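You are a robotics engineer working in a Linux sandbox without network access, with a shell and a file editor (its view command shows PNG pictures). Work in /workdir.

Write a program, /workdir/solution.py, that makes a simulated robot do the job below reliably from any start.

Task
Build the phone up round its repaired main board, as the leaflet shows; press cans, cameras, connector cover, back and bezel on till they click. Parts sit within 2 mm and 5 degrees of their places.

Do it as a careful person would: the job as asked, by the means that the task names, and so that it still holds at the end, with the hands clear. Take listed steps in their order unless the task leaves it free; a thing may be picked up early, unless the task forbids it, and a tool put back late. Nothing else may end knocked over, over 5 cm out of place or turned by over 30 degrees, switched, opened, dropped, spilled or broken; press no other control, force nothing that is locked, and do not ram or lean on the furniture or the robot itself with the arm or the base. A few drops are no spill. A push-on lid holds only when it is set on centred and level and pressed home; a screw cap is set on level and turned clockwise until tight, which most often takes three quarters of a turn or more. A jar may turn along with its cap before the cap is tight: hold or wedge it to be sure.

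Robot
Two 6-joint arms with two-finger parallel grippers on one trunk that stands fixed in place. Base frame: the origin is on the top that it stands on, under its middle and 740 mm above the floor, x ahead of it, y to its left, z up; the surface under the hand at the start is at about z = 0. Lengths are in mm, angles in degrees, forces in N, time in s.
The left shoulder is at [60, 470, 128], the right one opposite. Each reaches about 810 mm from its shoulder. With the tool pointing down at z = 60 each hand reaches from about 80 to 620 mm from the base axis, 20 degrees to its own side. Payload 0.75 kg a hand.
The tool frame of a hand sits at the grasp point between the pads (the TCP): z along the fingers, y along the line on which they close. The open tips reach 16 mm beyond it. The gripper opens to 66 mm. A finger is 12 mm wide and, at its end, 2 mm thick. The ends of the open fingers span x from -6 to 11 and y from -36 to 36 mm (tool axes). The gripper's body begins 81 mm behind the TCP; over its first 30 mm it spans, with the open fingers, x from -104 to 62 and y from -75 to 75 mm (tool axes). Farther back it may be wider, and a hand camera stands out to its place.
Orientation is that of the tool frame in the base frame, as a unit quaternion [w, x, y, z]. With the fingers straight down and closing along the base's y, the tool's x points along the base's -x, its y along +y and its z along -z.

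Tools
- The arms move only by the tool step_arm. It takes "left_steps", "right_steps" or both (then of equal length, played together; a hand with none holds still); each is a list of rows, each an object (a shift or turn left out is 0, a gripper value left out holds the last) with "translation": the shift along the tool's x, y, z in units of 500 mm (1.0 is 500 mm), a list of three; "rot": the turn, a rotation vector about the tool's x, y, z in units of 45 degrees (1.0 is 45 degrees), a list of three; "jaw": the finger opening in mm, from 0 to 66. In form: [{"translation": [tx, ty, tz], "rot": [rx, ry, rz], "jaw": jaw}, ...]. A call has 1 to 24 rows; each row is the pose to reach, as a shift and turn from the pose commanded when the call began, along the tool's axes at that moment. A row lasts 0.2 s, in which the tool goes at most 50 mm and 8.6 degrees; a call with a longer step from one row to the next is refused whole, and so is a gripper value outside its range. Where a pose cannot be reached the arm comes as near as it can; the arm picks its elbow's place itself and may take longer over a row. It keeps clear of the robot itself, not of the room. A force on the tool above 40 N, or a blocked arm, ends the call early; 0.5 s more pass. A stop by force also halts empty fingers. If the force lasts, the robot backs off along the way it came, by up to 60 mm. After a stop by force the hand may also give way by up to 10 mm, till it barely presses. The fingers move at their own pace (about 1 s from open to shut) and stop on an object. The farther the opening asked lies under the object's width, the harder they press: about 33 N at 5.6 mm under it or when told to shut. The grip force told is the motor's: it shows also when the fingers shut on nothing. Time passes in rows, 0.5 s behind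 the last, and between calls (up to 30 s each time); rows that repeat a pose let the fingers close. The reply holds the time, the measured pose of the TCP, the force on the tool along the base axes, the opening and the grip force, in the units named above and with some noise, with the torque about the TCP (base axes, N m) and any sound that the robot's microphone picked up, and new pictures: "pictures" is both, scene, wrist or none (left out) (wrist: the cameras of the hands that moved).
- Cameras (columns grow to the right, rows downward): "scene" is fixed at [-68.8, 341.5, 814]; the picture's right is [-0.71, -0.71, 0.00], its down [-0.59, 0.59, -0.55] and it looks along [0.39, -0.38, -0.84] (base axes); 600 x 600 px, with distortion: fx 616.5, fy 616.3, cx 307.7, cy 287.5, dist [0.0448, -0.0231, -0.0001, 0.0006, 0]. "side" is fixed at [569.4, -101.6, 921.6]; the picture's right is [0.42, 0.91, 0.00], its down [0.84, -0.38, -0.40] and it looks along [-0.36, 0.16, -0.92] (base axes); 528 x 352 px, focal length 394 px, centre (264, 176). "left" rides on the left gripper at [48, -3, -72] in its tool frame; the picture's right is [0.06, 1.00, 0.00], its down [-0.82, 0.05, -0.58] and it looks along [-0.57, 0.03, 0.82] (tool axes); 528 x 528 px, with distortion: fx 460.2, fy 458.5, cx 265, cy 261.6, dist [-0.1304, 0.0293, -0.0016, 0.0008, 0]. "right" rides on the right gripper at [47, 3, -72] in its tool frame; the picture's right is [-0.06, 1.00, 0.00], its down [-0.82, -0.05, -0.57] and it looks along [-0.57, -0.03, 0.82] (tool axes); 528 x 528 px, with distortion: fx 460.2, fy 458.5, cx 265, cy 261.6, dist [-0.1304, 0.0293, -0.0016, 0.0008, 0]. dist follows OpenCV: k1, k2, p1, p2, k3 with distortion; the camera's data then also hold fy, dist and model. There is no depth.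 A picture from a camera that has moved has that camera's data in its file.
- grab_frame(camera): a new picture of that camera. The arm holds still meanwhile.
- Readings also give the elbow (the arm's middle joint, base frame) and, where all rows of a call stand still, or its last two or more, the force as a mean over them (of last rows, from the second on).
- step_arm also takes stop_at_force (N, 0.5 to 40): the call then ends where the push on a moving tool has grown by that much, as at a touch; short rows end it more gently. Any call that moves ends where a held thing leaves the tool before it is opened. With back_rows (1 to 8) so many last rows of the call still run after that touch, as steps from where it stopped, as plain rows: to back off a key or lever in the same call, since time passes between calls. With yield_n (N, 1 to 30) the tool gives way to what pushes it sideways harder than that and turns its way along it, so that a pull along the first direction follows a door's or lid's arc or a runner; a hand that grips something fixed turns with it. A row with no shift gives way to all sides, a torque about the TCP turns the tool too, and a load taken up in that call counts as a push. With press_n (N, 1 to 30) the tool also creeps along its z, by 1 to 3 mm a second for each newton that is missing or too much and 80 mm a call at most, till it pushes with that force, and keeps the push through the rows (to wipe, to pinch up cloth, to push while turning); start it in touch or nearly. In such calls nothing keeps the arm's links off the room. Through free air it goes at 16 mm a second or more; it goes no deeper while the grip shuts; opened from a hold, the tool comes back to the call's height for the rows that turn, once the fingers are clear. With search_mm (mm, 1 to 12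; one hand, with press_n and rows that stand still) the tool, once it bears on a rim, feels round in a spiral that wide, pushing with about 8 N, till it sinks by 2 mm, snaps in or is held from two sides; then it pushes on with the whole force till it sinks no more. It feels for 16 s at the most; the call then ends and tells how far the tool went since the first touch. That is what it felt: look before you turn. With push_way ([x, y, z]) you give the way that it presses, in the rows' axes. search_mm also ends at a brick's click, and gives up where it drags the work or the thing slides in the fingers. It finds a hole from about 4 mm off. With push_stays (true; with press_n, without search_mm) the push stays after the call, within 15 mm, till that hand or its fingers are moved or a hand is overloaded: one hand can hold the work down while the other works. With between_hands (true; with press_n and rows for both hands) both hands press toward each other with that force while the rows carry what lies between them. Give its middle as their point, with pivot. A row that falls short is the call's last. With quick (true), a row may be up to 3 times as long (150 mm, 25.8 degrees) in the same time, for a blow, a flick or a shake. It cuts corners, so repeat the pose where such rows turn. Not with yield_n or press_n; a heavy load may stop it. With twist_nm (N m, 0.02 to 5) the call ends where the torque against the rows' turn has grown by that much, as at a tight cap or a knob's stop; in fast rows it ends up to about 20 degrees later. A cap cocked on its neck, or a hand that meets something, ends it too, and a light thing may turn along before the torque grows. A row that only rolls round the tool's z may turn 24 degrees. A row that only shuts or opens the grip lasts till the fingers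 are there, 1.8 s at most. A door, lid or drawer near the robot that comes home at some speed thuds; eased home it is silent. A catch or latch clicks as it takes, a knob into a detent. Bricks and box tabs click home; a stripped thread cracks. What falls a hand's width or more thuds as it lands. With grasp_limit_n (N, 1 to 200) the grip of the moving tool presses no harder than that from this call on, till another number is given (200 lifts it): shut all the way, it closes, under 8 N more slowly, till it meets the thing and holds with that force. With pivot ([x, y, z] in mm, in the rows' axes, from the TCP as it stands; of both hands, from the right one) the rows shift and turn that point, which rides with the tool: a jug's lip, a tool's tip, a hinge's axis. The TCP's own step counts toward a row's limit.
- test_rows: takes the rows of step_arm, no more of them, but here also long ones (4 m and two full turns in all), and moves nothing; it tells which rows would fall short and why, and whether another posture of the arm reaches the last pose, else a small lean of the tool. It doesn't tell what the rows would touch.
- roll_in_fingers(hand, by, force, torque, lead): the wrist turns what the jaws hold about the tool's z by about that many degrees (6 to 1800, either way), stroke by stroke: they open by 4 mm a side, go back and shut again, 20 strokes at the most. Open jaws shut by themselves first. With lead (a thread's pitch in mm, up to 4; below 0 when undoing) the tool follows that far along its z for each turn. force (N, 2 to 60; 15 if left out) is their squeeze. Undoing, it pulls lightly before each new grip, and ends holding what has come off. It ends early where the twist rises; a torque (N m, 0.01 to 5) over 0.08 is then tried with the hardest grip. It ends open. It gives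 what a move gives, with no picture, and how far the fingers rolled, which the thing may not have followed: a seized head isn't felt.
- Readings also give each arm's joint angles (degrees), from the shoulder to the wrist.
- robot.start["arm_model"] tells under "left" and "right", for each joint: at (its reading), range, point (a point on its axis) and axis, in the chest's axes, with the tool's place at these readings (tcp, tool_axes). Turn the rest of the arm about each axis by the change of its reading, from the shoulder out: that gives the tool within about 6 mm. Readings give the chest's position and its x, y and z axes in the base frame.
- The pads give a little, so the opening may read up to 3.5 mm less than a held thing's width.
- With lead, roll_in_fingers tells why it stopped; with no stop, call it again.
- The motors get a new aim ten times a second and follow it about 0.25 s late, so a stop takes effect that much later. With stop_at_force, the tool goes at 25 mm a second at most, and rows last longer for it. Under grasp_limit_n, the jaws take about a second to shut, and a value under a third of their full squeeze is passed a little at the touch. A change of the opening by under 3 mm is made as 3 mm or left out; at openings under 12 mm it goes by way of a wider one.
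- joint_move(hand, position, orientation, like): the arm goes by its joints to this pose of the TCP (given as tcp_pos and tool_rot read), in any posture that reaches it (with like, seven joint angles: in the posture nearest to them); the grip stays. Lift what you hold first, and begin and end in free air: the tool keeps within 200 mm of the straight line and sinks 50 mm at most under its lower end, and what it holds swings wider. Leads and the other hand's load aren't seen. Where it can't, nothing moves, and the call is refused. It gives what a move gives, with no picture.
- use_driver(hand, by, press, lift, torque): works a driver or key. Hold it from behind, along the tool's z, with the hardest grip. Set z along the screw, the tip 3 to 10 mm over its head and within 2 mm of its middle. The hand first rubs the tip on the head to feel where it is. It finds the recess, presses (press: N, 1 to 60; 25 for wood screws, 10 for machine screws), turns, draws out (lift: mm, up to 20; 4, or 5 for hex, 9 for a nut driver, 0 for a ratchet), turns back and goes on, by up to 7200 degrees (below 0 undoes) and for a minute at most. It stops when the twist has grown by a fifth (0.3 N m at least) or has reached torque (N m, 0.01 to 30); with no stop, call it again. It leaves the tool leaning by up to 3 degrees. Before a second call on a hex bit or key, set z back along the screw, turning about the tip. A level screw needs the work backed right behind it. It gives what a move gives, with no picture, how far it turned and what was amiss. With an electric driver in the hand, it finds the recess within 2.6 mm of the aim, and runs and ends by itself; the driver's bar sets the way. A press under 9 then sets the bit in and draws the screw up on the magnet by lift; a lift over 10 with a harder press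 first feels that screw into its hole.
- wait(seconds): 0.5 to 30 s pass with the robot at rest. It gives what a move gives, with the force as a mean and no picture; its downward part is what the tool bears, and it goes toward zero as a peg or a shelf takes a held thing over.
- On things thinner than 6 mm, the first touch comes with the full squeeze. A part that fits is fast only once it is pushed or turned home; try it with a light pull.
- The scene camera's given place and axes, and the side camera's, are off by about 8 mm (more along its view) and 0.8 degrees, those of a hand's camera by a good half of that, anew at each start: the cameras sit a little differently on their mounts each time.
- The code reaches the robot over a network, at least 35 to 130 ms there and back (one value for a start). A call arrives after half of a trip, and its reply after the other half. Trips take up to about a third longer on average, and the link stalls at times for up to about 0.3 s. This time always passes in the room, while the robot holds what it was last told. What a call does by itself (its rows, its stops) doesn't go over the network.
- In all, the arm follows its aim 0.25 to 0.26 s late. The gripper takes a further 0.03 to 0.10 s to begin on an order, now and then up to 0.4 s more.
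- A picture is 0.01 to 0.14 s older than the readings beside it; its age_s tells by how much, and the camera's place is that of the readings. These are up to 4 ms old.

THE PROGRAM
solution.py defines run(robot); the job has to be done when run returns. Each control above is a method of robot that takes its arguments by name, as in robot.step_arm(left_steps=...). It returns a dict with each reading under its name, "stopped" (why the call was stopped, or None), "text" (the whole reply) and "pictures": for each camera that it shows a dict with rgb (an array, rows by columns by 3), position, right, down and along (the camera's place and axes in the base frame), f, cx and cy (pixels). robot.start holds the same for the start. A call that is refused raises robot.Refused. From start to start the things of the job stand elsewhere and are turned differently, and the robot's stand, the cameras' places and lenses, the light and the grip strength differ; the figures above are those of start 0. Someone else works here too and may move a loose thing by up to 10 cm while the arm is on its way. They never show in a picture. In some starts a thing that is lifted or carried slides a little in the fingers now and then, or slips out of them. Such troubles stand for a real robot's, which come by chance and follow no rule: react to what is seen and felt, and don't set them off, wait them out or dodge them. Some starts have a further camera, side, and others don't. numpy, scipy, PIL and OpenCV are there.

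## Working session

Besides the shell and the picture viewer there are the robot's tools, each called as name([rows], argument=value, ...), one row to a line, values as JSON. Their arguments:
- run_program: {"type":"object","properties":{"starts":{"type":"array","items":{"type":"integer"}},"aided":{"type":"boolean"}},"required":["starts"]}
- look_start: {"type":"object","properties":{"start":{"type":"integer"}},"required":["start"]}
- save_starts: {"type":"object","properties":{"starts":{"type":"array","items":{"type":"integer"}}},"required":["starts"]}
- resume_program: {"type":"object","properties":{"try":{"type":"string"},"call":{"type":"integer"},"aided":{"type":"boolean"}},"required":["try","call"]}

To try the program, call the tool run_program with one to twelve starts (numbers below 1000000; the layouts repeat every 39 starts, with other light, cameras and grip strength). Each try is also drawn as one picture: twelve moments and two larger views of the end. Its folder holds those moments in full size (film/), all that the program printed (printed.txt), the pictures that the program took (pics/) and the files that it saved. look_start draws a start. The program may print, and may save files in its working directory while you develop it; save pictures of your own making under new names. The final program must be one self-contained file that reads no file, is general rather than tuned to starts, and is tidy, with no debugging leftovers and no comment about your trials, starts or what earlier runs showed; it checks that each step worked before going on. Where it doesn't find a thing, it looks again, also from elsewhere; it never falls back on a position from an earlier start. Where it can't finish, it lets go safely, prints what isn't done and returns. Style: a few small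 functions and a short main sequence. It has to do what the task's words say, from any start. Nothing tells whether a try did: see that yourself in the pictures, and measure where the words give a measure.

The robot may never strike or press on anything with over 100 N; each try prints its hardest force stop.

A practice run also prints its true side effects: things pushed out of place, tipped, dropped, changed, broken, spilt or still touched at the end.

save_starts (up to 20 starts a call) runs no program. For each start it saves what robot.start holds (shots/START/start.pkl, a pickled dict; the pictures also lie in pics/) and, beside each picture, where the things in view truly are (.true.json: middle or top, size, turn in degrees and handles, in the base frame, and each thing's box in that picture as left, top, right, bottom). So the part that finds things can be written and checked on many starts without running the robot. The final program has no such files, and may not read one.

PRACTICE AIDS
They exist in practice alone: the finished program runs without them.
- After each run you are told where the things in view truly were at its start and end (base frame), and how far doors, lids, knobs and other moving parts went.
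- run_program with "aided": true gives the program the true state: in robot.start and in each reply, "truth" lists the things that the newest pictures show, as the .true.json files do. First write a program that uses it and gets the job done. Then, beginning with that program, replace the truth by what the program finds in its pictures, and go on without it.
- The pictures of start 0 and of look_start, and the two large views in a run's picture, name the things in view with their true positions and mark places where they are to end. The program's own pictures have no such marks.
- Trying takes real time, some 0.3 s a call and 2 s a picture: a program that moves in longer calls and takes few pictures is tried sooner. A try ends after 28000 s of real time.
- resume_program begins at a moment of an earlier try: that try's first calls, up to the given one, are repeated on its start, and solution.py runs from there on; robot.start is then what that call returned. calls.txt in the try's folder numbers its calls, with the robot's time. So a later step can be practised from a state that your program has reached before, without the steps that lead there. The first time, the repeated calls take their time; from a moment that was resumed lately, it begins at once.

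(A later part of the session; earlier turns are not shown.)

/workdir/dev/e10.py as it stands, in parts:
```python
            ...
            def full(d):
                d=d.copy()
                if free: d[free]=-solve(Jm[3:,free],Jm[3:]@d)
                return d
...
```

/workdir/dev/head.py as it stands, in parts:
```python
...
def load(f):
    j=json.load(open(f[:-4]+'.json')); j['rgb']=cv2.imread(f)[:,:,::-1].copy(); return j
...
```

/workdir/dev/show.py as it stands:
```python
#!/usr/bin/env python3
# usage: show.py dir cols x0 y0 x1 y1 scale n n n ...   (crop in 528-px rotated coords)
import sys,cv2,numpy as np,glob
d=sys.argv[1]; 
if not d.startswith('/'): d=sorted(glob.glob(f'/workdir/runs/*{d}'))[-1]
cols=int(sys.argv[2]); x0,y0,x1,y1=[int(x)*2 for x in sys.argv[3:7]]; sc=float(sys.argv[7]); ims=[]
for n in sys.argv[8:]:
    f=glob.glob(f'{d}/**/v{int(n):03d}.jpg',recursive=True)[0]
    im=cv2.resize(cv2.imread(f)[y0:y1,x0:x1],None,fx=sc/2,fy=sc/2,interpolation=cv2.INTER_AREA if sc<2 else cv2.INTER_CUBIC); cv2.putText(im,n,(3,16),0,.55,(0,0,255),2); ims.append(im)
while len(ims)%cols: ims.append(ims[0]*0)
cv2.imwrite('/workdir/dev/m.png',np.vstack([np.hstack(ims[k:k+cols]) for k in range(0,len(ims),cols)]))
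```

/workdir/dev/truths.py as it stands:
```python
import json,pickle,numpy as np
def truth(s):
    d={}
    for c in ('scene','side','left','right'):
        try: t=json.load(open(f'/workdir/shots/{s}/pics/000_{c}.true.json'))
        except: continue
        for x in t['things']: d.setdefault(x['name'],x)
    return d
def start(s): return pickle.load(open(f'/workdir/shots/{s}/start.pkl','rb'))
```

```bash
cd /workdir/runs; awk '/== place t=.* earpiece/{p=1} p{print} /BAD placed/{if(p)exit}' 059_start113/full.txt | cut -c1-170 | head -40; echo; awk '/== place t=.* charging/{p=1} p{print} /BAD placed/{if(p)exit}' 059_start111/full.txt | cut -c1-170 | head -40
```

```text
== place t=799 earpiece left
  v101 jig              n 203 share 0.93 [ 0.1  -0.23  0.02 -0.02 -0.01 -0.  ] sd [0.48 0.38 0.7  0.09] 0.1s g0
  v101 frame            n 186 share 0.74 [ 0.01  0.07 -0.    0.   -0.    0.05] sd [0.24 0.25 0.13 0.23] 0.1s g0
  v101 earpiece         n  70 share 0.96 [-0.01  0.02  0.02  0.04  0.02 -0.01] sd [0.07 0.18 0.15 0.52] 0.0s g0
  v102 jig              n 119 share 0.94 [ 0.    0.15  0.14  0.02  0.   -0.01] sd [0.19 0.17 0.21 0.08] 0.0s g0
  v102 frame            n 105 share 0.52 [-0.03 -0.03  0.   -0.    0.   -0.01] sd [0.15 0.1  0.11 0.13] 0.0s g0
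  v102 earpiece         n  70 share 0.98 [-0.   -0.01  0.02  0.06  0.04 -0.02] sd [0.06 0.17 0.14 0.49] 0.0s g0
  settle 10s [-0.65 -0.6  -7.78  0.23 -0.08 -0.06] -> [ 0.57  0.07  0.09  0.31 -0.07  0.06]
  v103 jig              n  82 share 0.95 [-0.05  0.02 -0.11 -0.01  0.02  0.  ] sd [0.18 0.16 0.18 0.07] 0.0s g2
  v103 frame            n  54 share 0.58 [-0.02 -0.02  0.01 -0.    0.   -0.01] sd [0.14 0.11 0.1  0.12] 0.0s g2
  v103 earpiece         n  70 share 0.98 [-0.   -0.    0.01  0.06  0.02 -0.01] sd [0.05 0.16 0.14 0.48] 0.0s g0
  settle 5s [ 0.58  0.12 -1.03  0.31  0.    0.06] -> [-0.23  0.06 -0.1   0.55 -0.   -0.01]
  v104 jig              n  89 share 0.94 [-0.05 -0.01  0.07 -0.    0.02  0.01] sd [0.16 0.14 0.16 0.07] 0.0s g1
  v104 frame            n  52 share 0.50 [ 0.   -0.02  0.02 -0.    0.    0.  ] sd [0.12 0.1  0.1  0.12] 0.0s g0
  v104 earpiece         n  70 share 0.98 [-0.   -0.01  0.01 -0.01  0.01  0.  ] sd [0.05 0.16 0.13 0.47] 0.0s g0
  settle 14s [-0.23  0.11 -0.12  0.56 -0.01 -0.01] -> [ 0.08 -0.46  0.24  0.43 -0.02 -0.03]
  v105 jig              n 206 share 0.92 [-0.13  0.08  0.05  0.01  0.03  0.01] sd [0.2  0.16 0.2  0.07] 0.1s g0
  v105 frame            n 182 share 0.68 [ 0.    0.12 -0.   -0.    0.   -0.06] sd [0.23 0.22 0.12 0.23] 0.0s g0
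  v105 frame            n 182 share 0.68 [-0.04  0.13 -0.   -0.    0.   -0.09] sd [0.64 0.64 0.12 0.55] 0.1s g2
  v105 earpiece         n  78 share 0.67 [-0.35  0.4   0.23 -0.09 -0.06 -0.11] sd [1.  1.  0.7 2.5] 0.2s g0
  v105 earpiece         n  78 share 0.67 [-0.35  0.43  0.2  -0.07 -0.06 -0.08] sd [1.17 1.17 0.7  2.55] 0.2s g0
  v105 earpiece         n 116 share 0.52 [ 1.18  1.46  0.07 -0.17 -0.02  0.27] sd [1.51 1.51 0.51 5.  ] 0.2s g1
  v105 earpiece         n 116 share 0.52 [ 0.01  0.01 -0.    0.01 -0.01 -0.02] sd [0.38 0.38 0.13 1.25] 0.1s g2
  v105 earpiece         n 106 share 0.70 [  1.32  -0.22  -0.56 -14.91  -9.48  -0.39] sd [3.5 3.5 2.5 5. ] 0.3s g1
  v105 earpiece         n  96 share 0.70 [-0.03  0.37  0.23 -0.36 -0.03 -0.26] sd [0.88 0.88 0.62 1.25] 0.1s g0
  v105 earpiece         n  94 share 0.61 [ 1.12  0.65 -1.21  0.08  0.31  0.21] sd [3.5 3.5 2.5 5. ] 0.3s g1
  v105 earpiece         n  94 share 0.61 [ 0.    0.   -0.07  0.01  0.    0.01] sd [0.88 0.88 0.62 1.25] 0.2s g0
  v105 earpiece         n  98 share 0.95 [-0.27  1.21  0.01  1.42 -0.16 -0.61] sd [3.5 3.5 2.5 5. ] 0.4s g0
  v105 earpiece         n  99 share 0.95 [-0.    0.04 -0.03  0.08  0.01  0.01] sd [0.88 0.88 0.62 1.25] 0.1s g0
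  v105 earpiece         n  76 share 0.67 [-0.26  0.59  0.11 -0.03 -0.1  -0.1 ] sd [1.51 1.51 0.51 5.  ] 0.2s g0
  v105 earpiece         n  78 share 0.67 [-0.    0.    0.   -0.   -0.   -0.02] sd [0.38 0.38 0.13 1.25] 0.1s g0
  v105 earpiece         n  94 share 0.61 [-0.34  0.67 -1.19  0.08 -0.1   0.12] sd [3.5 3.5 2.5 5. ] 0.3s g2
  v105 earpiece         n  94 share 0.61 [-0.    0.   -0.07  0.02  0.   -0.01] sd [0.88 0.88 0.62 1.25] 0.2s g2
  v105 earpiece         n  96 share 0.96 [-1.91  1.47 -0.65  1.23  8.92  0.16] sd [3.5 3.5 2.5 5. ] 0.4s g0
  v105 earpiece         n  99 share 0.95 [-0.01  0.07 -0.04  0.03  0.18  0.14] sd [0.88 0.88 0.62 1.25] 0.1s g0
  v105 earpiece         n  81 share 0.95 [ -1.79  -0.18  -0.26 -19.9    9.01   0.49] sd [3.5 3.5 2.5 5. ] 0.4s g0
  v105 earpiece         n 100 share 0.94 [-0.01 -0.04 -0.06 -0.79  0.38  0.15] sd [0.88 0.88 0.62 1.25] 0.1s g0
  v105 earpiece         n  94 share 0.61 [-1.81  0.65 -1.19  0.1  -0.5   0.04] sd [3.5 3.5 2.5 5. ] 0.3s g1
  v105 earpiece         n  94 share 0.61 [-0.    0.   -0.07  0.02  0.   -0.01] sd [0.88 0.88 0.62 1.25] 0.2s g2
BAD placed earpiece on frame [ -0.31  -0.5    0.67 -21.36  -1.06  -1.33]

== place t=943 charging board left
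  v125 jig              n  69 share 0.97 [ 0.08 -0.01  0.04  0.01 -0.01 -0.  ] sd [0.44 0.43 0.5  0.09] 0.1s g2
  v125 frame            n 363 share 0.63 [-0.04 -0.12 -0.1  -0.    0.    0.04] sd [0.32 0.23 0.36 0.25] 0.1s g1
  v125 charging board   n 160 share 0.71 [-0.01  0.01  0.01 -0.03 -0.01 -0.03] sd [0.08 0.04 0.14 0.18] 0.0s g0
  v125 charging board   n 160 share 0.73 [-0.03  0.05  0.06 -0.47 -0.07 -0.14] sd [0.21 0.2  1.51 0.53] 0.1s g0
  v126 jig              n  62 share 0.97 [ 0.06 -0.07  0.05  0.01 -0.01  0.  ] sd [0.23 0.17 0.3  0.08] 0.0s g2
  v126 frame            n 329 share 0.58 [ 0.12 -0.03 -0.02  0.    0.    0.02] sd [0.19 0.1  0.26 0.13] 0.1s g1
  v126 charging board   n 201 share 0.73 [ 0.    0.   -0.01 -0.06  0.01 -0.02] sd [0.07 0.03 0.13 0.15] 0.0s g0
  v126 charging board   n 201 share 0.75 [ 0.01  0.03 -0.01 -0.41  0.1  -0.16] sd [0.21 0.2  1.51 0.52] 0.1s g0
  settle 6s [-0.94 -1.15 -9.81  0.26  0.15  0.15] -> [-0.07  0.4  -0.81  0.26  0.16  0.17]
  v127 jig              n  66 share 0.89 [-0.08  0.08 -0.1   0.01  0.02  0.  ] sd [0.2  0.15 0.25 0.08] 0.0s g0
  v127 frame            n 327 share 0.52 [ 0.02 -0.    0.03  0.    0.    0.  ] sd [0.15 0.09 0.22 0.1 ] 0.1s g2
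  v127 charging board   n 201 share 0.60 [-0.    0.    0.01 -0.04  0.02 -0.01] sd [0.07 0.03 0.13 0.13] 0.0s g0
  v127 charging board   n 201 share 0.63 [ 0.03  0.07 -0.04 -0.57  0.03 -0.25] sd [0.21 0.2  1.51 0.52] 0.1s g0
  settle 4s [ 0.33  0.07 -1.38  0.1   0.1   0.19] -> [ 0.06 -0.1   0.14  0.25  0.12  0.17]
  v128 jig              n  66 share 0.89 [ 0.04  0.17  0.02  0.02 -0.01 -0.01] sd [0.19 0.14 0.23 0.08] 0.0s g0
  v128 frame            n 325 share 0.51 [-0.   -0.03 -0.03  0.   -0.    0.  ] sd [0.14 0.08 0.2  0.1 ] 0.1s g1
  v128 charging board   n 201 share 0.53 [-0.    0.    0.01 -0.02  0.   -0.01] sd [0.06 0.03 0.12 0.12] 0.0s g0
  v128 charging board   n 201 share 0.62 [ 0.05  0.06  0.19 -0.36 -0.87 -0.35] sd [0.21 0.2  1.51 0.51] 0.1s g0
  settle 0s [ 0.16 -0.08  0.21  0.4   0.08  0.25] -> [ 0.16 -0.08  0.21  0.4   0.08  0.25]
  v129 jig              n 142 share 0.93 [-0.04 -0.1  -0.04 -0.    0.02 -0.  ] sd [0.21 0.15 0.23 0.08] 0.0s g2
  v129 frame            n 534 share 0.64 [ 0.03 -0.08 -0.05 -0.   -0.    0.06] sd [0.24 0.22 0.2  0.22] 0.1s g2
  v129 frame            n 534 share 0.64 [-0.   -0.11 -0.04 -0.   -0.    0.11] sd [0.65 0.64 0.2  0.55] 0.2s g1
  v129 charging board   n 295 share 0.60 [ 0.45  1.35 -0.28  0.18 -0.07 -0.16] sd [1.   1.   0.72 2.5 ] 0.1s g0
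  v129 charging board   n 295 share 0.60 [ 0.46  1.35 -0.31  0.2  -0.08 -0.16] sd [1.17 1.17 0.72 2.55] 0.2s g0
  v129 charging board   n 315 share 0.55 [ 0.64  3.39 -1.97  3.45  6.3   0.38] sd [3.5 3.5 2.5 5. ] 0.5s g0
  v129 charging board   n 228 share 0.52 [ 0.16 -0.06 -0.05  0.06  0.   -0.11] sd [0.88 0.88 0.62 1.25] 0.1s g0
  v129 charging board   n 316 share 0.58 [ 1.56  1.19 -1.    1.42  0.59  0.32] sd [2.3 2.3 1.3 5. ] 0.5s g0
  v129 charging board   n 215 share 0.53 [ 0.05  0.06 -0.05  0.24 -0.    0.13] sd [0.57 0.57 0.32 1.25] 0.1s g2
  v129 charging board   n 318 share 0.51 [ 0.08  0.07  0.18 -0.18 -0.15 -0.93] sd [1.51 1.51 0.51 5.  ] 0.3s g0
  v129 charging board   n 318 share 0.51 [-0.01 -0.    0.01 -0.   -0.   -0.01] sd [0.38 0.38 0.13 1.25] 0.1s g0
  v129 charging board   n 299 share 0.50 [ 0.06  2.63  0.52  4.35 -1.2  -1.52] sd [3.5 3.5 2.5 5. ] 0.5s g1
  v129 charging board   n 244 share 0.52 [-0.25 -0.15 -0.18 -0.25  0.16 -0.55] sd [0.88 0.88 0.62 1.25] 0.1s g0
  v129 charging board   n 296 share 0.60 [ 0.48  1.28 -0.18  0.43 -0.11  0.01] sd [1.51 1.51 0.51 5.  ] 0.3s g0
  v129 charging board   n 217 share 0.57 [ 0.    0.08 -0.    0.01 -0.03 -0.32] sd [0.38 0.38 0.13 1.25] 0.1s g0
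  v129 charging board   n 295 share 0.57 [ 0.41 -0.43 -1.29  0.65  0.29 -0.15] sd [2.99 2.99 1.99 5.  ] 0.6s g0
  v129 charging board   n 145 share 0.72 [-0.19 -0.08  0.05  0.56 -0.98 -0.46] sd [0.75 0.75 0.5  1.25] 0.1s g2
  v129 charging board   n 293 share 0.53 [-3.38  3.07 -0.57  2.82  5.25 -1.71] sd [3.5 3.5 2.5 5. ] 0.6s g1
  v129 charging board   n 253 share 0.53 [ 0.06 -0.02  0.01  0.15 -0.37 -0.12] sd [0.88 0.88 0.62 1.25] 0.2s g0
  v129 charging board   n 340 share 0.72 [-1.67  1.27 -3.58  8.72  7.83 -1.28] sd [3.5 3.5 2.5 5. ] 0.6s g2
```

```bash
cd /workdir; python3 dev/show.py 059_start115 3 150 170 390 410 2 91 92 93 94 95 98
```

```text
(no output)
```

View /workdir/dev/m.png

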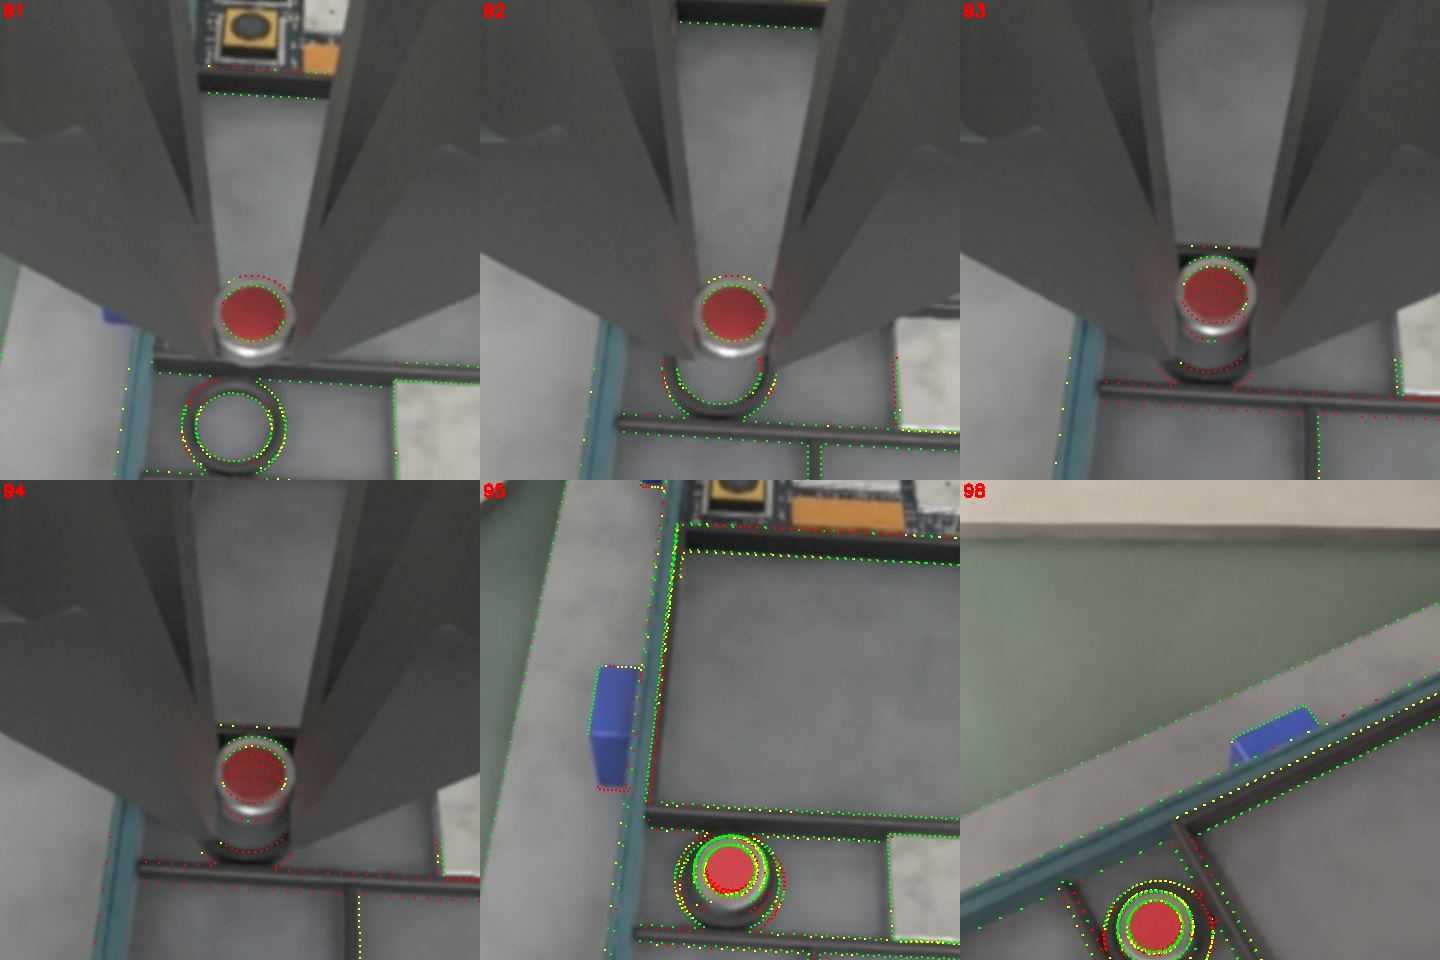

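```bash
cd /workdir/dev; cat > lg.py <<'E'
from head import *
import pickle
L=pickle.load(open(glob.glob(f'/workdir/runs/{sys.argv[1]}/log.pkl')[0],'rb'))
t0,t1=map(float,sys.argv[2:4])
for k in L:
    if t0<=k['t']<=t1: print('%.1f'%k['t'],k['side'][0],k['tips'][:3,3].round(2),'aim-q',(k['aim']-k['q']).round(1),'q',k['q'].round(1),k['F'],k['o'])
E
python3 lg.py 059_start115 719 762
```

```text
719.3 l [211.4  158.08  39.45] aim-q [ 0.1 -0.2 -0.1  0.   0.1  0. ] q [ 62.4   5.7 117.    5.9  55.2  37.5] [1.0, 1.4, -3.0] 8.6
724.0 l [268.29 -29.37  52.4 ] aim-q [ 0.   0.8  0.4  0.2 -0.3 -0.1] q [66.1 39.  60.3  5.  77.5 70.1] [-8.1, 18.3, -3.0] 8.6
724.8 l [268.29 -29.37  52.3 ] aim-q [ 0.   0.8  0.4  0.2 -0.3 -0.1] q [66.1 39.  60.4  5.  77.5 70.1] [-4.2, 11.7, -0.2] 8.6
726.9 l [266.84 -29.09  37.4 ] aim-q [-0.1  0.2  0.2  0.1 -0.   0. ] q [66.2 40.  61.5  5.1 75.9 70.1] [0.2, -1.0, -0.1] 8.6
727.6 l [266.84 -29.09  37.4 ] aim-q [-0.1  0.2  0.2  0.1 -0.   0. ] q [66.2 40.  61.5  5.1 75.9 70.1] [1.5, -0.8, -0.2] 8.6
730.1 l [267.49 -28.54  31.89] aim-q [-0.   0.5 -0.2  0.1  0.2 -0.2] q [66.1 40.1 62.4  5.1 74.7 70.3] [-1.9, 3.2, -0.3] 8.6
731.8 l [267.03 -28.78  32.05] aim-q [ 0.   0.3  0.2 -0.1 -0.2 -0.1] q [66.1 40.3 62.1  5.2 75.1 70.3] [-6.8, 16.0, -3.3] 8.6
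734.0 l [267.28 -27.48  29.92] aim-q [ 0.   0.3 -0.2  0.1  0.   0.2] q [66.1 40.3 62.5  5.1 74.9 69.9] [2.6, -7.4, 0.4] 8.6
734.9 l [267.06 -29.1   29.67] aim-q [ 0.1  0.3  0.2  0.1 -0.   0.3] q [66.2 40.3 62.5  5.1 74.5 70. ] [4.9, -11.3, 3.0] 8.6
735.9 l [266.62 -27.35  28.3 ] aim-q [-0.1 -0.3  0.1 -0.   0.3  0.1] q [66.1 40.3 62.7  5.2 74.7 69.9] [7.0, -17.8, -1.0] 8.6
736.8 l [266.84 -28.39  28.08] aim-q [-0.1  0.6 -0.4  0.1  0.3  0.2] q [66.2 40.2 62.9  5.1 74.1 69.9] [3.7, -8.5, 2.4] 8.6
737.6 l [266.84 -28.39  28.08] aim-q [-0.   0.4 -0.4  0.1  0.5  0.2] q [66.2 40.2 62.9  5.1 74.1 69.9] [1.7, -2.5, -0.6] 8.6
738.8 l [266.68 -28.09  27.77] aim-q [-0.1  0.2  0.   0.   0.1  0. ] q [66.1 40.3 62.8  5.1 74.3 70. ] [6.5, -15.8, 3.5] 8.6
739.7 l [266.68 -27.99  27.77] aim-q [-0.2  0.3 -0.1  0.   0.1 -0. ] q [66.1 40.3 62.9  5.1 74.3 70. ] [5.9, -15.6, 2.8] 8.6
740.7 l [266.78 -27.89  27.87] aim-q [-0.1  0.4 -0.1  0.   0.   0. ] q [66.1 40.3 62.9  5.1 74.3 70. ] [-0.2, -0.5, -0.4] 8.6
741.6 l [266.9  -28.14  27.78] aim-q [-0.1  0.4 -0.1  0.1  0.2  0. ] q [66.2 40.2 63.   5.1 74.  70. ] [6.3, -15.3, 5.1] 8.6
742.6 l [266.9  -28.14  27.78] aim-q [-0.1  0.3 -0.1  0.1  0.3  0. ] q [66.2 40.2 63.   5.1 74.  70. ] [3.0, -8.5, 1.4] 8.6
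743.5 l [266.9  -28.14  27.78] aim-q [-0.1  0.3 -0.1  0.1  0.3 -0. ] q [66.2 40.2 63.   5.1 74.  70. ] [2.9, -6.4, 0.7] 8.6
744.4 l [266.9  -28.04  27.78] aim-q [-0.1  0.3 -0.1  0.1  0.3 -0. ] q [66.1 40.2 63.1  5.1 74.  70. ] [2.1, -6.6, 0.9] 8.6
745.4 l [266.9  -28.04  27.78] aim-q [-0.1  0.4 -0.   0.1  0.2  0. ] q [66.1 40.2 63.1  5.1 74.  70. ] [1.9, -6.2, 1.0] 8.6
746.3 l [266.9  -27.94  27.78] aim-q [-0.1  0.4 -0.   0.1  0.2  0. ] q [66.1 40.2 63.1  5.1 74.  70. ] [4.8, -11.5, 2.9] 8.6
747.3 l [266.98 -28.17  27.66] aim-q [-0.1  0.5 -0.1  0.   0.2  0.1] q [66.1 40.1 63.2  5.1 73.9 70. ] [5.6, -13.4, 4.4] 8.6
748.0 l [266.98 -28.27  27.76] aim-q [-0.1  0.4 -0.2  0.   0.4  0.1] q [66.1 40.2 63.1  5.1 73.9 70. ] [0.6, -1.4, -1.9] 8.6
749.2 l [266.94 -28.05  27.86] aim-q [-0.1  0.2 -0.1  0.   0.4  0. ] q [66.1 40.1 63.2  5.1 73.9 70. ] [-0.8, 2.5, -2.3] 8.6
750.2 l [266.94 -28.05  27.86] aim-q [-0.1  0.4  0.1  0.   0.2  0.1] q [66.1 40.1 63.2  5.1 73.9 70. ] [3.3, -7.6, 0.6] 8.6
751.1 l [266.94 -28.15  27.76] aim-q [-0.1  0.3  0.1  0.   0.1  0. ] q [66.1 40.1 63.2  5.1 73.9 70. ] [4.6, -9.6, 2.2] 8.6
752.0 l [266.94 -28.04  27.76] aim-q [-0.1  0.2  0.1  0.   0.3  0. ] q [66.1 40.1 63.2  5.1 73.9 70. ] [2.5, -6.1, 1.2] 8.6
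753.0 l [266.94 -28.04  27.76] aim-q [-0.1  0.3  0.1  0.   0.2  0. ] q [66.1 40.1 63.2  5.1 73.9 70. ] [2.7, -4.8, 2.1] 8.6
754.0 l [266.94 -28.04  27.76] aim-q [-0.1  0.3  0.1  0.   0.2  0. ] q [66.1 40.1 63.2  5.1 73.9 70. ] [7.9, -16.9, 4.6] 8.6
754.9 l [266.94 -27.94  27.77] aim-q [-0.1  0.3  0.1  0.   0.2  0. ] q [66.1 40.1 63.2  5.1 73.8 70. ] [6.7, -15.7, 4.0] 8.6
755.9 l [266.92 -28.07  27.55] aim-q [-0.1  0.4  0.  -0.   0.2  0.1] q [66.1 40.  63.4  5.2 73.6 69.9] [7.9, -17.8, 5.5] 8.6
757.0 l [266.86 -28.4   27.57] aim-q [-0.2  0.4 -0.1  0.1  0.5  0. ] q [66.2 40.1 63.3  5.1 73.6 70. ] [5.4, -11.8, 1.8] 11.5
759.4 l [267.   -27.82  48.81] aim-q [ 0.  -0.2 -0.4 -0.   0.4  0.3] q [66.1 39.  61.1  5.1 77.1 69.7] [4.0, -9.0, -0.9] 11.6
761.2 l [266.7  -26.85  49.53] aim-q [ 0.1 -0.2 -0.3 -0.   0.   0.3] q [66.1 39.  61.1  5.1 77.4 69.7] [-0.9, 2.0, -5.2] 66.0
762.0 l [266.71 -26.95  49.83] aim-q [ 0.  -0.2 -0.2 -0.  -0.   0.3] q [66.1 39.  61.   5.1 77.5 69.7] [-3.4, 7.4, -5.1] 66.0
```

```bash
cd /workdir/runs; grep -H "ok slid" 0[3-5]*/full.txt | sed 's/.full.txt://' | cut -c1-130 | tail -40; cat > ../dev/st8.py <<'E'
import re,glob,sys
import numpy as np
for f in sorted(glob.glob('/workdir/runs/0[345]*/full.txt')):
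    L=open(f).read().split('\n')
    for a,b in zip(L,L[1:]):
        m=re.match(r'  (v\d+) (.{16}) n *\d+ share (\S+) \[(.*?)\] sd \[(.*?)\]',a); n=re.match(r'  (v\d+) (.{16}) n *\d+ share (\S+) \[(.*?)\] sd \[(.*?)\]',b)
        if m and n and m[1]==n[1] and m[2]==n[2]:
            sd=np.array(n[5].split(),float); mv=np.array(n[4].split(),float)
            if 1.45<sd[2]<1.65 and sd[0]<.5 and float(n[3])>float(m[3])+.13 and mv[2]>-.6: print(f[14:28],m[1],m[2],m[3],n[3],mv)
E
python3 ../dev/st8.py | tail -40
```

```text
048_start62  ok slid connector cover [-0.   -0.04 -1.65  0.82 -0.18  0.02]
048_start65  ok slid small can [-0.06  0.08 -2.85 -0.7   1.08  0.06]
048_start69  ok slid connector cover [ 0.   -0.07 -2.86  0.32  0.03 -0.  ]
049_start71  ok slid connector cover [ 0.   -0.07 -1.68 -0.02 -0.24  0.04] 0.13->0.91
050_start62  ok slid large camera [-0.05  0.02 -2.04 -0.12  1.7   0.02] 0.11->0.95
051_start32  ok slid small camera [-0.05  0.01 -1.25 -0.04 -0.34  0.03] 0.12->0.67
051_start37  ok slid main board [-0.02 -0.01 -1.03 -0.17  1.39 -0.01] 0.50->0.76
051_start37  ok slid connector cover [ 0.   -0.04 -1.89 -0.1   0.17 -0.02] 0.19->0.62
051_start38  ok slid connector cover [ 0.   -0.08 -1.75  0.91  0.08 -0.02] 0.33->0.95
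052_start101  ok slid main board [ 0.02 -0.02 -1.01 -0.26  3.75  0.07] 0.48->0.76
052_start101  ok slid connector cover [-0.    0.   -2.48 -2.46 -0.31  0.03] 0.46->0.96
052_start108  ok slid connector cover [-0.   -0.06 -2.36  0.26  0.07 -0.01] 0.69->0.90
052_start74  ok slid battery [ 0.21  0.05 -2.23  0.12  1.12 -0.01] 0.11->0.86
052_start74  ok slid bezel [-0.02 -0.1  -2.21 -0.15 -0.35 -0.05] 0.21->0.91
052_start78  ok slid connector cover [-0.   -0.03 -1.71 -0.14  0.08 -0.  ] 0.22->0.95
052_start78  ok slid connector cover [ 0.   -0.02 -0.62  0.09  0.88 -0.09] 0.20->0.88
054_start79  ok slid connector cover [ 0.   -0.12 -3.21  0.35  0.3  -0.04] 0.65->0.83
054_start80  ok slid main board [ 0.01 -0.   -1.03 -0.24  2.17  0.04] 0.53->0.79
054_start85  ok slid charging board [-0.07 -0.01 -2.22 -0.04 -0.08 -0.02] 0.25->0.77
054_start87  ok slid coin motor [-0.   -0.01 -0.62 -0.26 -0.04  0.  ] 0.43->0.68
054_start91  ok slid small camera [-0.03 -0.   -1.75 -0.08  0.51  0.02] 0.09->0.73
056_start106  ok slid small camera [-0.01  0.   -1.38 -0.15  1.12  0.01] 0.14->0.67
056_start106  ok slid charging board [-0.11  0.02 -1.82 -0.83 -1.28 -0.09] 0.30->0.74
056_start93  ok slid connector cover [ 0.   -0.03 -1.57  0.18  0.51 -0.04] 0.16->0.51
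056_start95  ok slid large can [-0.06 -0.01 -2.72  0.63  1.32 -0.04] 0.16->0.93
056_start97  ok slid loudspeaker [-0.03  0.01 -1.63  0.08 -0.18  0.09] 0.38->0.92
057_start71  ok slid main board [-0.05  0.03 -0.96 -0.35  1.97  0.12] 0.58->0.82
058_start83  ok slid charging board [-0.17 -0.06 -2.94  0.31 -0.87  0.03] 0.23->0.75
058_start83  ok slid loudspeaker [-0.07  0.02 -2.66  0.11 -0.28  0.01] 0.25->0.93
058_start83  ok slid battery [ 0.25 -0.03 -4.23 -0.74  1.2   0.12] 0.23->0.89
058_start88  ok slid coin motor [-0.02 -0.18 -4.9   0.7   0.18 -0.  ] 0.13->0.81
059_start112  ok slid connector cover [ 0.   -0.02 -0.94  0.1   0.16 -0.01] 0.25->0.97
059_start112  ok slid bezel [ 0.07  0.03 -1.04 -0.07  1.59  0.03] 0.33->0.83
059_start114  ok slid large can [-0.02  0.03 -2.82  0.08  2.34  0.03] 0.01->0.92
059_start114  ok slid small can [-0.01  0.   -1.63 -0.26  1.41  0.02] 0.00->0.92
059_start116  ok slid SIM carrier [ 0.02  0.22 -1.32 -0.33 -4.21 -0.01] 0.35->0.82
059_start116  ok slid SIM carrier [-0.15  0.05 -0.95  0.68 -4.49 -0.09] 0.57->0.82
059_start117  ok slid battery [ 0.02 -0.05 -1.31 -0.38 -0.12 -0.2 ] 0.10->0.93
059_start118  ok slid connector cover [ 0.   -0.09 -2.01  0.22 -0.13  0.02] 0.31->0.95
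059_start119  ok slid connector cover [ 0.   -0.03 -1.28  0.14 -0.05  0.01] 0.22->0.95
056_start106/f v128 battery          0.71 0.86 [ 0.3  -0.03  0.1   0.2   0.6  -0.02]
056_start106/f v129 battery          0.70 0.85 [ 0.24  0.03 -0.14 -0.72  0.66  0.11]
056_start93/fu v129 battery          0.78 0.92 [ 0.08  0.06 -0.22 -0.46  0.45  0.14]
056_start94/fu v052 large camera     0.79 0.94 [-0.03  0.03  0.26  0.27 -1.59  0.  ]
056_start94/fu v076 connector cover  0.74 0.93 [-0.   -0.03 -0.07  1.81  0.36 -0.03]
056_start96/fu v098 earpiece         0.73 0.97 [-0.01 -0.02  0.32  1.96  0.31 -0.02]
056_start96/fu v099 earpiece         0.74 0.97 [-0.   -0.02  0.31  1.92  0.38 -0.03]
056_start97/fu v078 connector cover  0.62 0.78 [-0.   -0.02 -0.06  1.4  -0.57  0.05]
057_start102/f v079 battery          0.75 0.89 [ 0.11  0.06 -0.31 -0.25  1.14  0.2 ]
057_start102/f v080 battery          0.75 0.90 [ 0.11  0.06 -0.3  -0.28  1.13  0.19]
057_start103/f v047 earpiece         0.38 0.62 [-0.01 -0.01  0.68  0.49  0.05 -0.  ]
057_start71/fu v096 battery          0.76 0.91 [ 0.18 -0.01 -0.   -0.42  0.31  0.08]
057_start71/fu v097 battery          0.76 0.91 [ 0.19  0.   -0.02 -0.54  0.16  0.08]
057_start75/fu v045 earpiece         0.46 0.94 [-0.01 -0.    0.43  2.59 -0.13  0.02]
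057_start83/fu v052 earpiece         0.39 0.78 [ 0.   -0.02  0.63  1.49  0.07  0.01]
057_start83/fu v053 earpiece         0.17 0.45 [-0.02  0.01  0.99  0.47  0.14  0.  ]
057_start86/fu v047 earpiece         0.54 0.87 [-0.01 -0.04  0.53  1.65 -0.01  0.02]
057_start98/fu v082 battery          0.77 0.91 [ 0.16  0.04 -0.18 -0.29  0.75  0.22]
057_start98/fu v083 battery          0.73 0.91 [ 0.15  0.06 -0.22 -0.77  0.63  0.22]
057_start98/fu v084 battery          0.74 0.90 [ 0.24 -0.03  0.07 -0.61  0.25  0.1 ]
058_start102/f v076 battery          0.75 0.89 [ 0.17  0.03 -0.18 -0.22  0.98  0.18]
058_start102/f v077 battery          0.71 0.90 [ 0.21  0.04 -0.21 -0.89  0.79  0.15]
058_start102/f v078 battery          0.71 0.91 [ 0.2   0.05 -0.18 -0.96  0.78  0.15]
058_start75/fu v088 battery          0.72 0.92 [ 0.12  0.08 -0.24 -1.07  0.91  0.22]
058_start83/fu v049 earpiece         0.33 0.88 [-0.01 -0.04  0.62  2.06 -0.01  0.  ]
058_start83/fu v050 earpiece         0.18 0.54 [-0.04  0.02  0.75  1.02 -0.01  0.02]
058_start83/fu v087 battery          0.74 0.89 [-0.15 -0.02  0.12  0.76  0.59 -0.07]
058_start88/fu v051 earpiece         0.28 0.63 [ 0.02  0.    0.87  0.5   0.07 -0.  ]
058_start98/fu v045 earpiece         0.56 0.81 [-0.01  0.    0.31  1.23 -0.18  0.  ]
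058_start98/fu v075 battery          0.75 0.91 [ 0.17  0.03 -0.23 -0.48  0.83  0.23]
058_start98/fu v076 battery          0.75 0.91 [ 0.14  0.06 -0.26 -0.39  0.86  0.2 ]
058_start98/fu v077 battery          0.74 0.91 [ 0.12  0.07 -0.26 -0.35  0.96  0.2 ]
058_start98/fu v078 battery          0.75 0.91 [ 0.11  0.07 -0.26 -0.34  0.96  0.19]
059_start113/f v039 small can        0.73 0.88 [ 0.01 -0.04 -0.17  0.81  0.32 -0.08]
059_start113/f v078 connector cover  0.71 0.91 [ 0.   -0.04  0.21  1.33  0.13 -0.01]
059_start114/f v110 connector cover  0.71 0.93 [-0.   -0.04  0.03  2.49  0.28 -0.02]
059_start114/f v163 battery          0.74 0.88 [ 0.14  0.06 -0.23 -0.39  0.85  0.18]
059_start114/f v165 battery          0.73 0.89 [ 0.23 -0.01  0.02 -0.56  0.49  0.07]
059_start115/f v093 coin motor       0.07 0.68 [ 0.06  0.12  3.97 -0.29  0.02 -0.  ]
059_start115/f v094 coin motor       0.05 0.69 [-0.03  0.12  3.98 -0.4  -0.15  0.  ]
```

```bash
cd /workdir/runs; awk '/== place t=.* charging/{p=1} p{print} /== choose_grip t=.* loudsp/{if(p)exit}' 059_start107/full.txt | grep -v "sd \[3.5\|sd \[0.88\|sd \[1.51\|sd \[0.38" | cut -c1-150 | head -50; cd ..; python3 dev/show.py 059_start107 3 130 170 400 440 2 108 110 111 113 114 115
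```

```text
== place t=881 charging board left
  v111 jig              n  64 share 0.98 [-0.07  0.15 -0.09  0.01  0.01  0.01] sd [0.55 0.52 0.65 0.1 ] 0.1s g1
  v111 frame            n 324 share 0.72 [ 0.14 -0.16 -0.24 -0.01  0.01  0.03] sd [0.36 0.25 0.44 0.26] 0.1s g1
  v111 charging board   n 201 share 0.68 [-0.01  0.01  0.   -0.   -0.    0.01] sd [0.09 0.04 0.14 0.19] 0.0s g0
  v111 charging board   n 201 share 0.70 [ 0.02  0.04 -0.07 -0.26 -0.14 -0.1 ] sd [0.22 0.2  1.51 0.53] 0.1s g0
  v112 jig              n  64 share 0.97 [-0.08 -0.02 -0.06  0.01  0.01  0.  ] sd [0.24 0.18 0.32 0.08] 0.0s g1
  v112 frame            n 286 share 0.70 [-0.13 -0.01 -0.04 -0.01  0.    0.03] sd [0.2  0.1  0.31 0.12] 0.0s g1
  v112 charging board   n 201 share 0.67 [-0.01  0.    0.01 -0.    0.01  0.  ] sd [0.08 0.03 0.13 0.14] 0.0s g0
  v112 charging board   n 201 share 0.67 [ 0.02  0.04 -0.1  -0.2  -0.15 -0.15] sd [0.21 0.2  1.51 0.52] 0.1s g0
  settle 4s [ -0.95   1.08 -13.31   0.48   0.28   0.09] -> [-0.26  0.09 -0.45 -0.01  0.11  0.06]
  v113 jig              n  49 share 0.98 [-0.02 -0.14  0.02  0.    0.01  0.01] sd [0.22 0.15 0.29 0.08] 0.0s g1
  v113 frame            n 301 share 0.59 [ 0.1   0.01  0.11  0.01 -0.01  0.02] sd [0.18 0.08 0.29 0.1 ] 0.1s g1
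  v113 charging board   n 201 share 0.59 [ 0.    0.   -0.    0.01 -0.   -0.01] sd [0.07 0.02 0.13 0.12] 0.0s g0
  v113 charging board   n 212 share 0.59 [ 0.01  0.   -0.15  0.2  -0.59 -0.12] sd [0.21 0.2  1.51 0.51] 0.1s g1
  settle 4s [-0.39 -0.01 -1.42 -0.02  0.11  0.1 ] -> [-0.03 -0.07  0.35 -0.09  0.19  0.16]
  v114 jig              n  48 share 0.98 [-0.01 -0.03  0.    0.01  0.    0.  ] sd [0.2  0.14 0.25 0.08] 0.0s g1
  v114 frame            n 276 share 0.57 [ 0.02 -0.01 -0.01  0.   -0.    0.02] sd [0.17 0.08 0.24 0.1 ] 0.1s g0
  v114 charging board   n 201 share 0.50 [-0.    0.    0.01 -0.04 -0.   -0.01] sd [0.07 0.02 0.12 0.11] 0.0s g0
  v114 charging board   n 212 share 0.57 [-0.01  0.02  0.03 -0.06 -1.17 -0.17] sd [0.21 0.2  1.5  0.51] 0.1s g1
  settle 0s [-0.07 -0.05  0.23  0.07  0.14  0.11] -> [-0.07 -0.05  0.23  0.07  0.14  0.11]
  v115 jig              n 144 share 0.92 [ 0.    0.05 -0.    0.03  0.01  0.  ] sd [0.23 0.15 0.24 0.08] 0.0s g1
  v115 frame            n 466 share 0.68 [ 0.01  0.06 -0.01  0.   -0.    0.02] sd [0.25 0.21 0.21 0.22] 0.1s g2
  v115 frame            n 466 share 0.68 [ 0.01  0.07 -0.01  0.   -0.    0.02] sd [0.65 0.64 0.21 0.55] 0.2s g1
  v115 charging board   n 306 share 0.43 [-0.14 -0.56 -0.15 -0.01 -0.02 -0.99] sd [1.   1.   0.72 2.5 ] 0.2s g2
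  v115 charging board   n 306 share 0.43 [-0.14 -0.56 -0.15 -0.02 -0.02 -0.97] sd [1.17 1.17 0.72 2.55] 0.2s g1
  v115 charging board   n 307 share 0.49 [-0.34  0.86  0.16  2.1   1.73  3.28] sd [2.3 2.3 1.3 5. ] 0.5s g2
  v115 charging board   n 257 share 0.45 [-0.04 -0.01  0.02  0.17  0.13  0.11] sd [0.57 0.57 0.32 1.25] 0.1s g2
  v115 charging board   n 283 share 0.55 [-0.13 -0.27 -0.85  0.2   0.14 -0.06] sd [2.98 2.98 1.98 5.  ] 0.6s g0
  v115 charging board   n 210 share 0.60 [-0.02 -0.01 -0.   -0.11 -0.02 -0.03] sd [0.74 0.74 0.49 1.25] 0.1s g0
  v115 charging board   n 317 share 0.44 [-3.37  0.32 -0.91  0.6   7.15 -0.03] sd [3.01 3.01 2.01 5.  ] 0.5s g0
  v115 charging board   n 317 share 0.47 [-0.18 -0.    0.    0.09 -0.07 -0.08] sd [0.75 0.75 0.5  1.25] 0.1s g0
charging board: the charging board is not where it should be
== recover t=909 charging board left
  v116 jig              n 384 share 0.86 [-0.04 -0.17  0.16 -0.01 -0.   -0.01] sd [0.43 0.36 0.5  0.09] 0.1s g0
  v117 jig              n 349 share 0.82 [ 0.06  0.06  0.03  0.01 -0.01 -0.  ] sd [0.26 0.24 0.34 0.07] 0.1s g0
  v117 frame            n1022 share 0.62 [-0.08 -0.06  0.   -0.    0.    0.04] sd [0.72 0.71 0.16 0.71] 0.3s g1
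  v117 frame            n1022 share 0.62 [-0.08 -0.06  0.   -0.    0.    0.03] sd [0.94 0.93 0.16 0.87] 0.2s g2
  v118 jig              n 384 share 0.86 [-0.22  0.16  0.05  0.01  0.03  0.  ] sd [0.34 0.31 0.33 0.09] 0.1s g0
  v118 frame            n 760 share 0.69 [ 0.    0.05 -0.02 -0.    0.   -0.02] sd [0.16 0.2  0.19 0.16] 0.1s g1
  v118 frame            n 760 share 0.70 [ 0.01  0.1  -0.01 -0.    0.   -0.05] sd [0.62 0.63 0.19 0.53] 0.2s g2
  v119 jig              n 330 share 0.81 [-0.12 -0.4  -0.15 -0.06  0.03  0.01] sd [0.32 0.36 0.31 0.11] 0.1s g0
  v119 frame            n 843 share 0.63 [ 0.02  0.   -0.   -0.01 -0.    0.04] sd [0.13 0.13 0.13 0.13] 0.1s g1
  v119 frame            n 843 share 0.63 [ 0.02  0.   -0.01 -0.   -0.    0.11] sd [0.61 0.61 0.13 0.52] 0.2s g1
  v120 left mat         n 657 share 0.50 [-0.    0.1   0.2   0.02 -0.   -0.02] sd [0.49 0.43 0.43 0.11] 0.1s g0
== confirm t=936 charging board right
  v121 jig              n 387 share 0.85 [-0.32 -0.1   0.5   0.02  0.05  0.04] sd [0.84 0.68 0.92 0.12] 0.2s g0
  v121 frame            n 842 share 0.69 [-0.01  0.01  0.02 -0.   -0.   -0.02] sd [0.11 0.11 0.17 0.12] 0.1s g0
  v121 frame            n 842 share 0.69 [ 0.01  0.03  0.01  0.    0.   -0.08] sd [0.61 0.61 0.17 0.51] 0.2s g0
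  v121 charging board   n 237 share 0.75 [-0.22 -0.57 -0.08 -0.44  0.19  0.07] sd [1.63 1.63 0.54 5.03] 0.3s g1
  v122 jig              n 579 share 0.84 [ 0.08  0.06 -0.12 -0.06 -0.01  0.  ] sd [0.81 0.75 0.28 0.1 ] 0.2s g0
```

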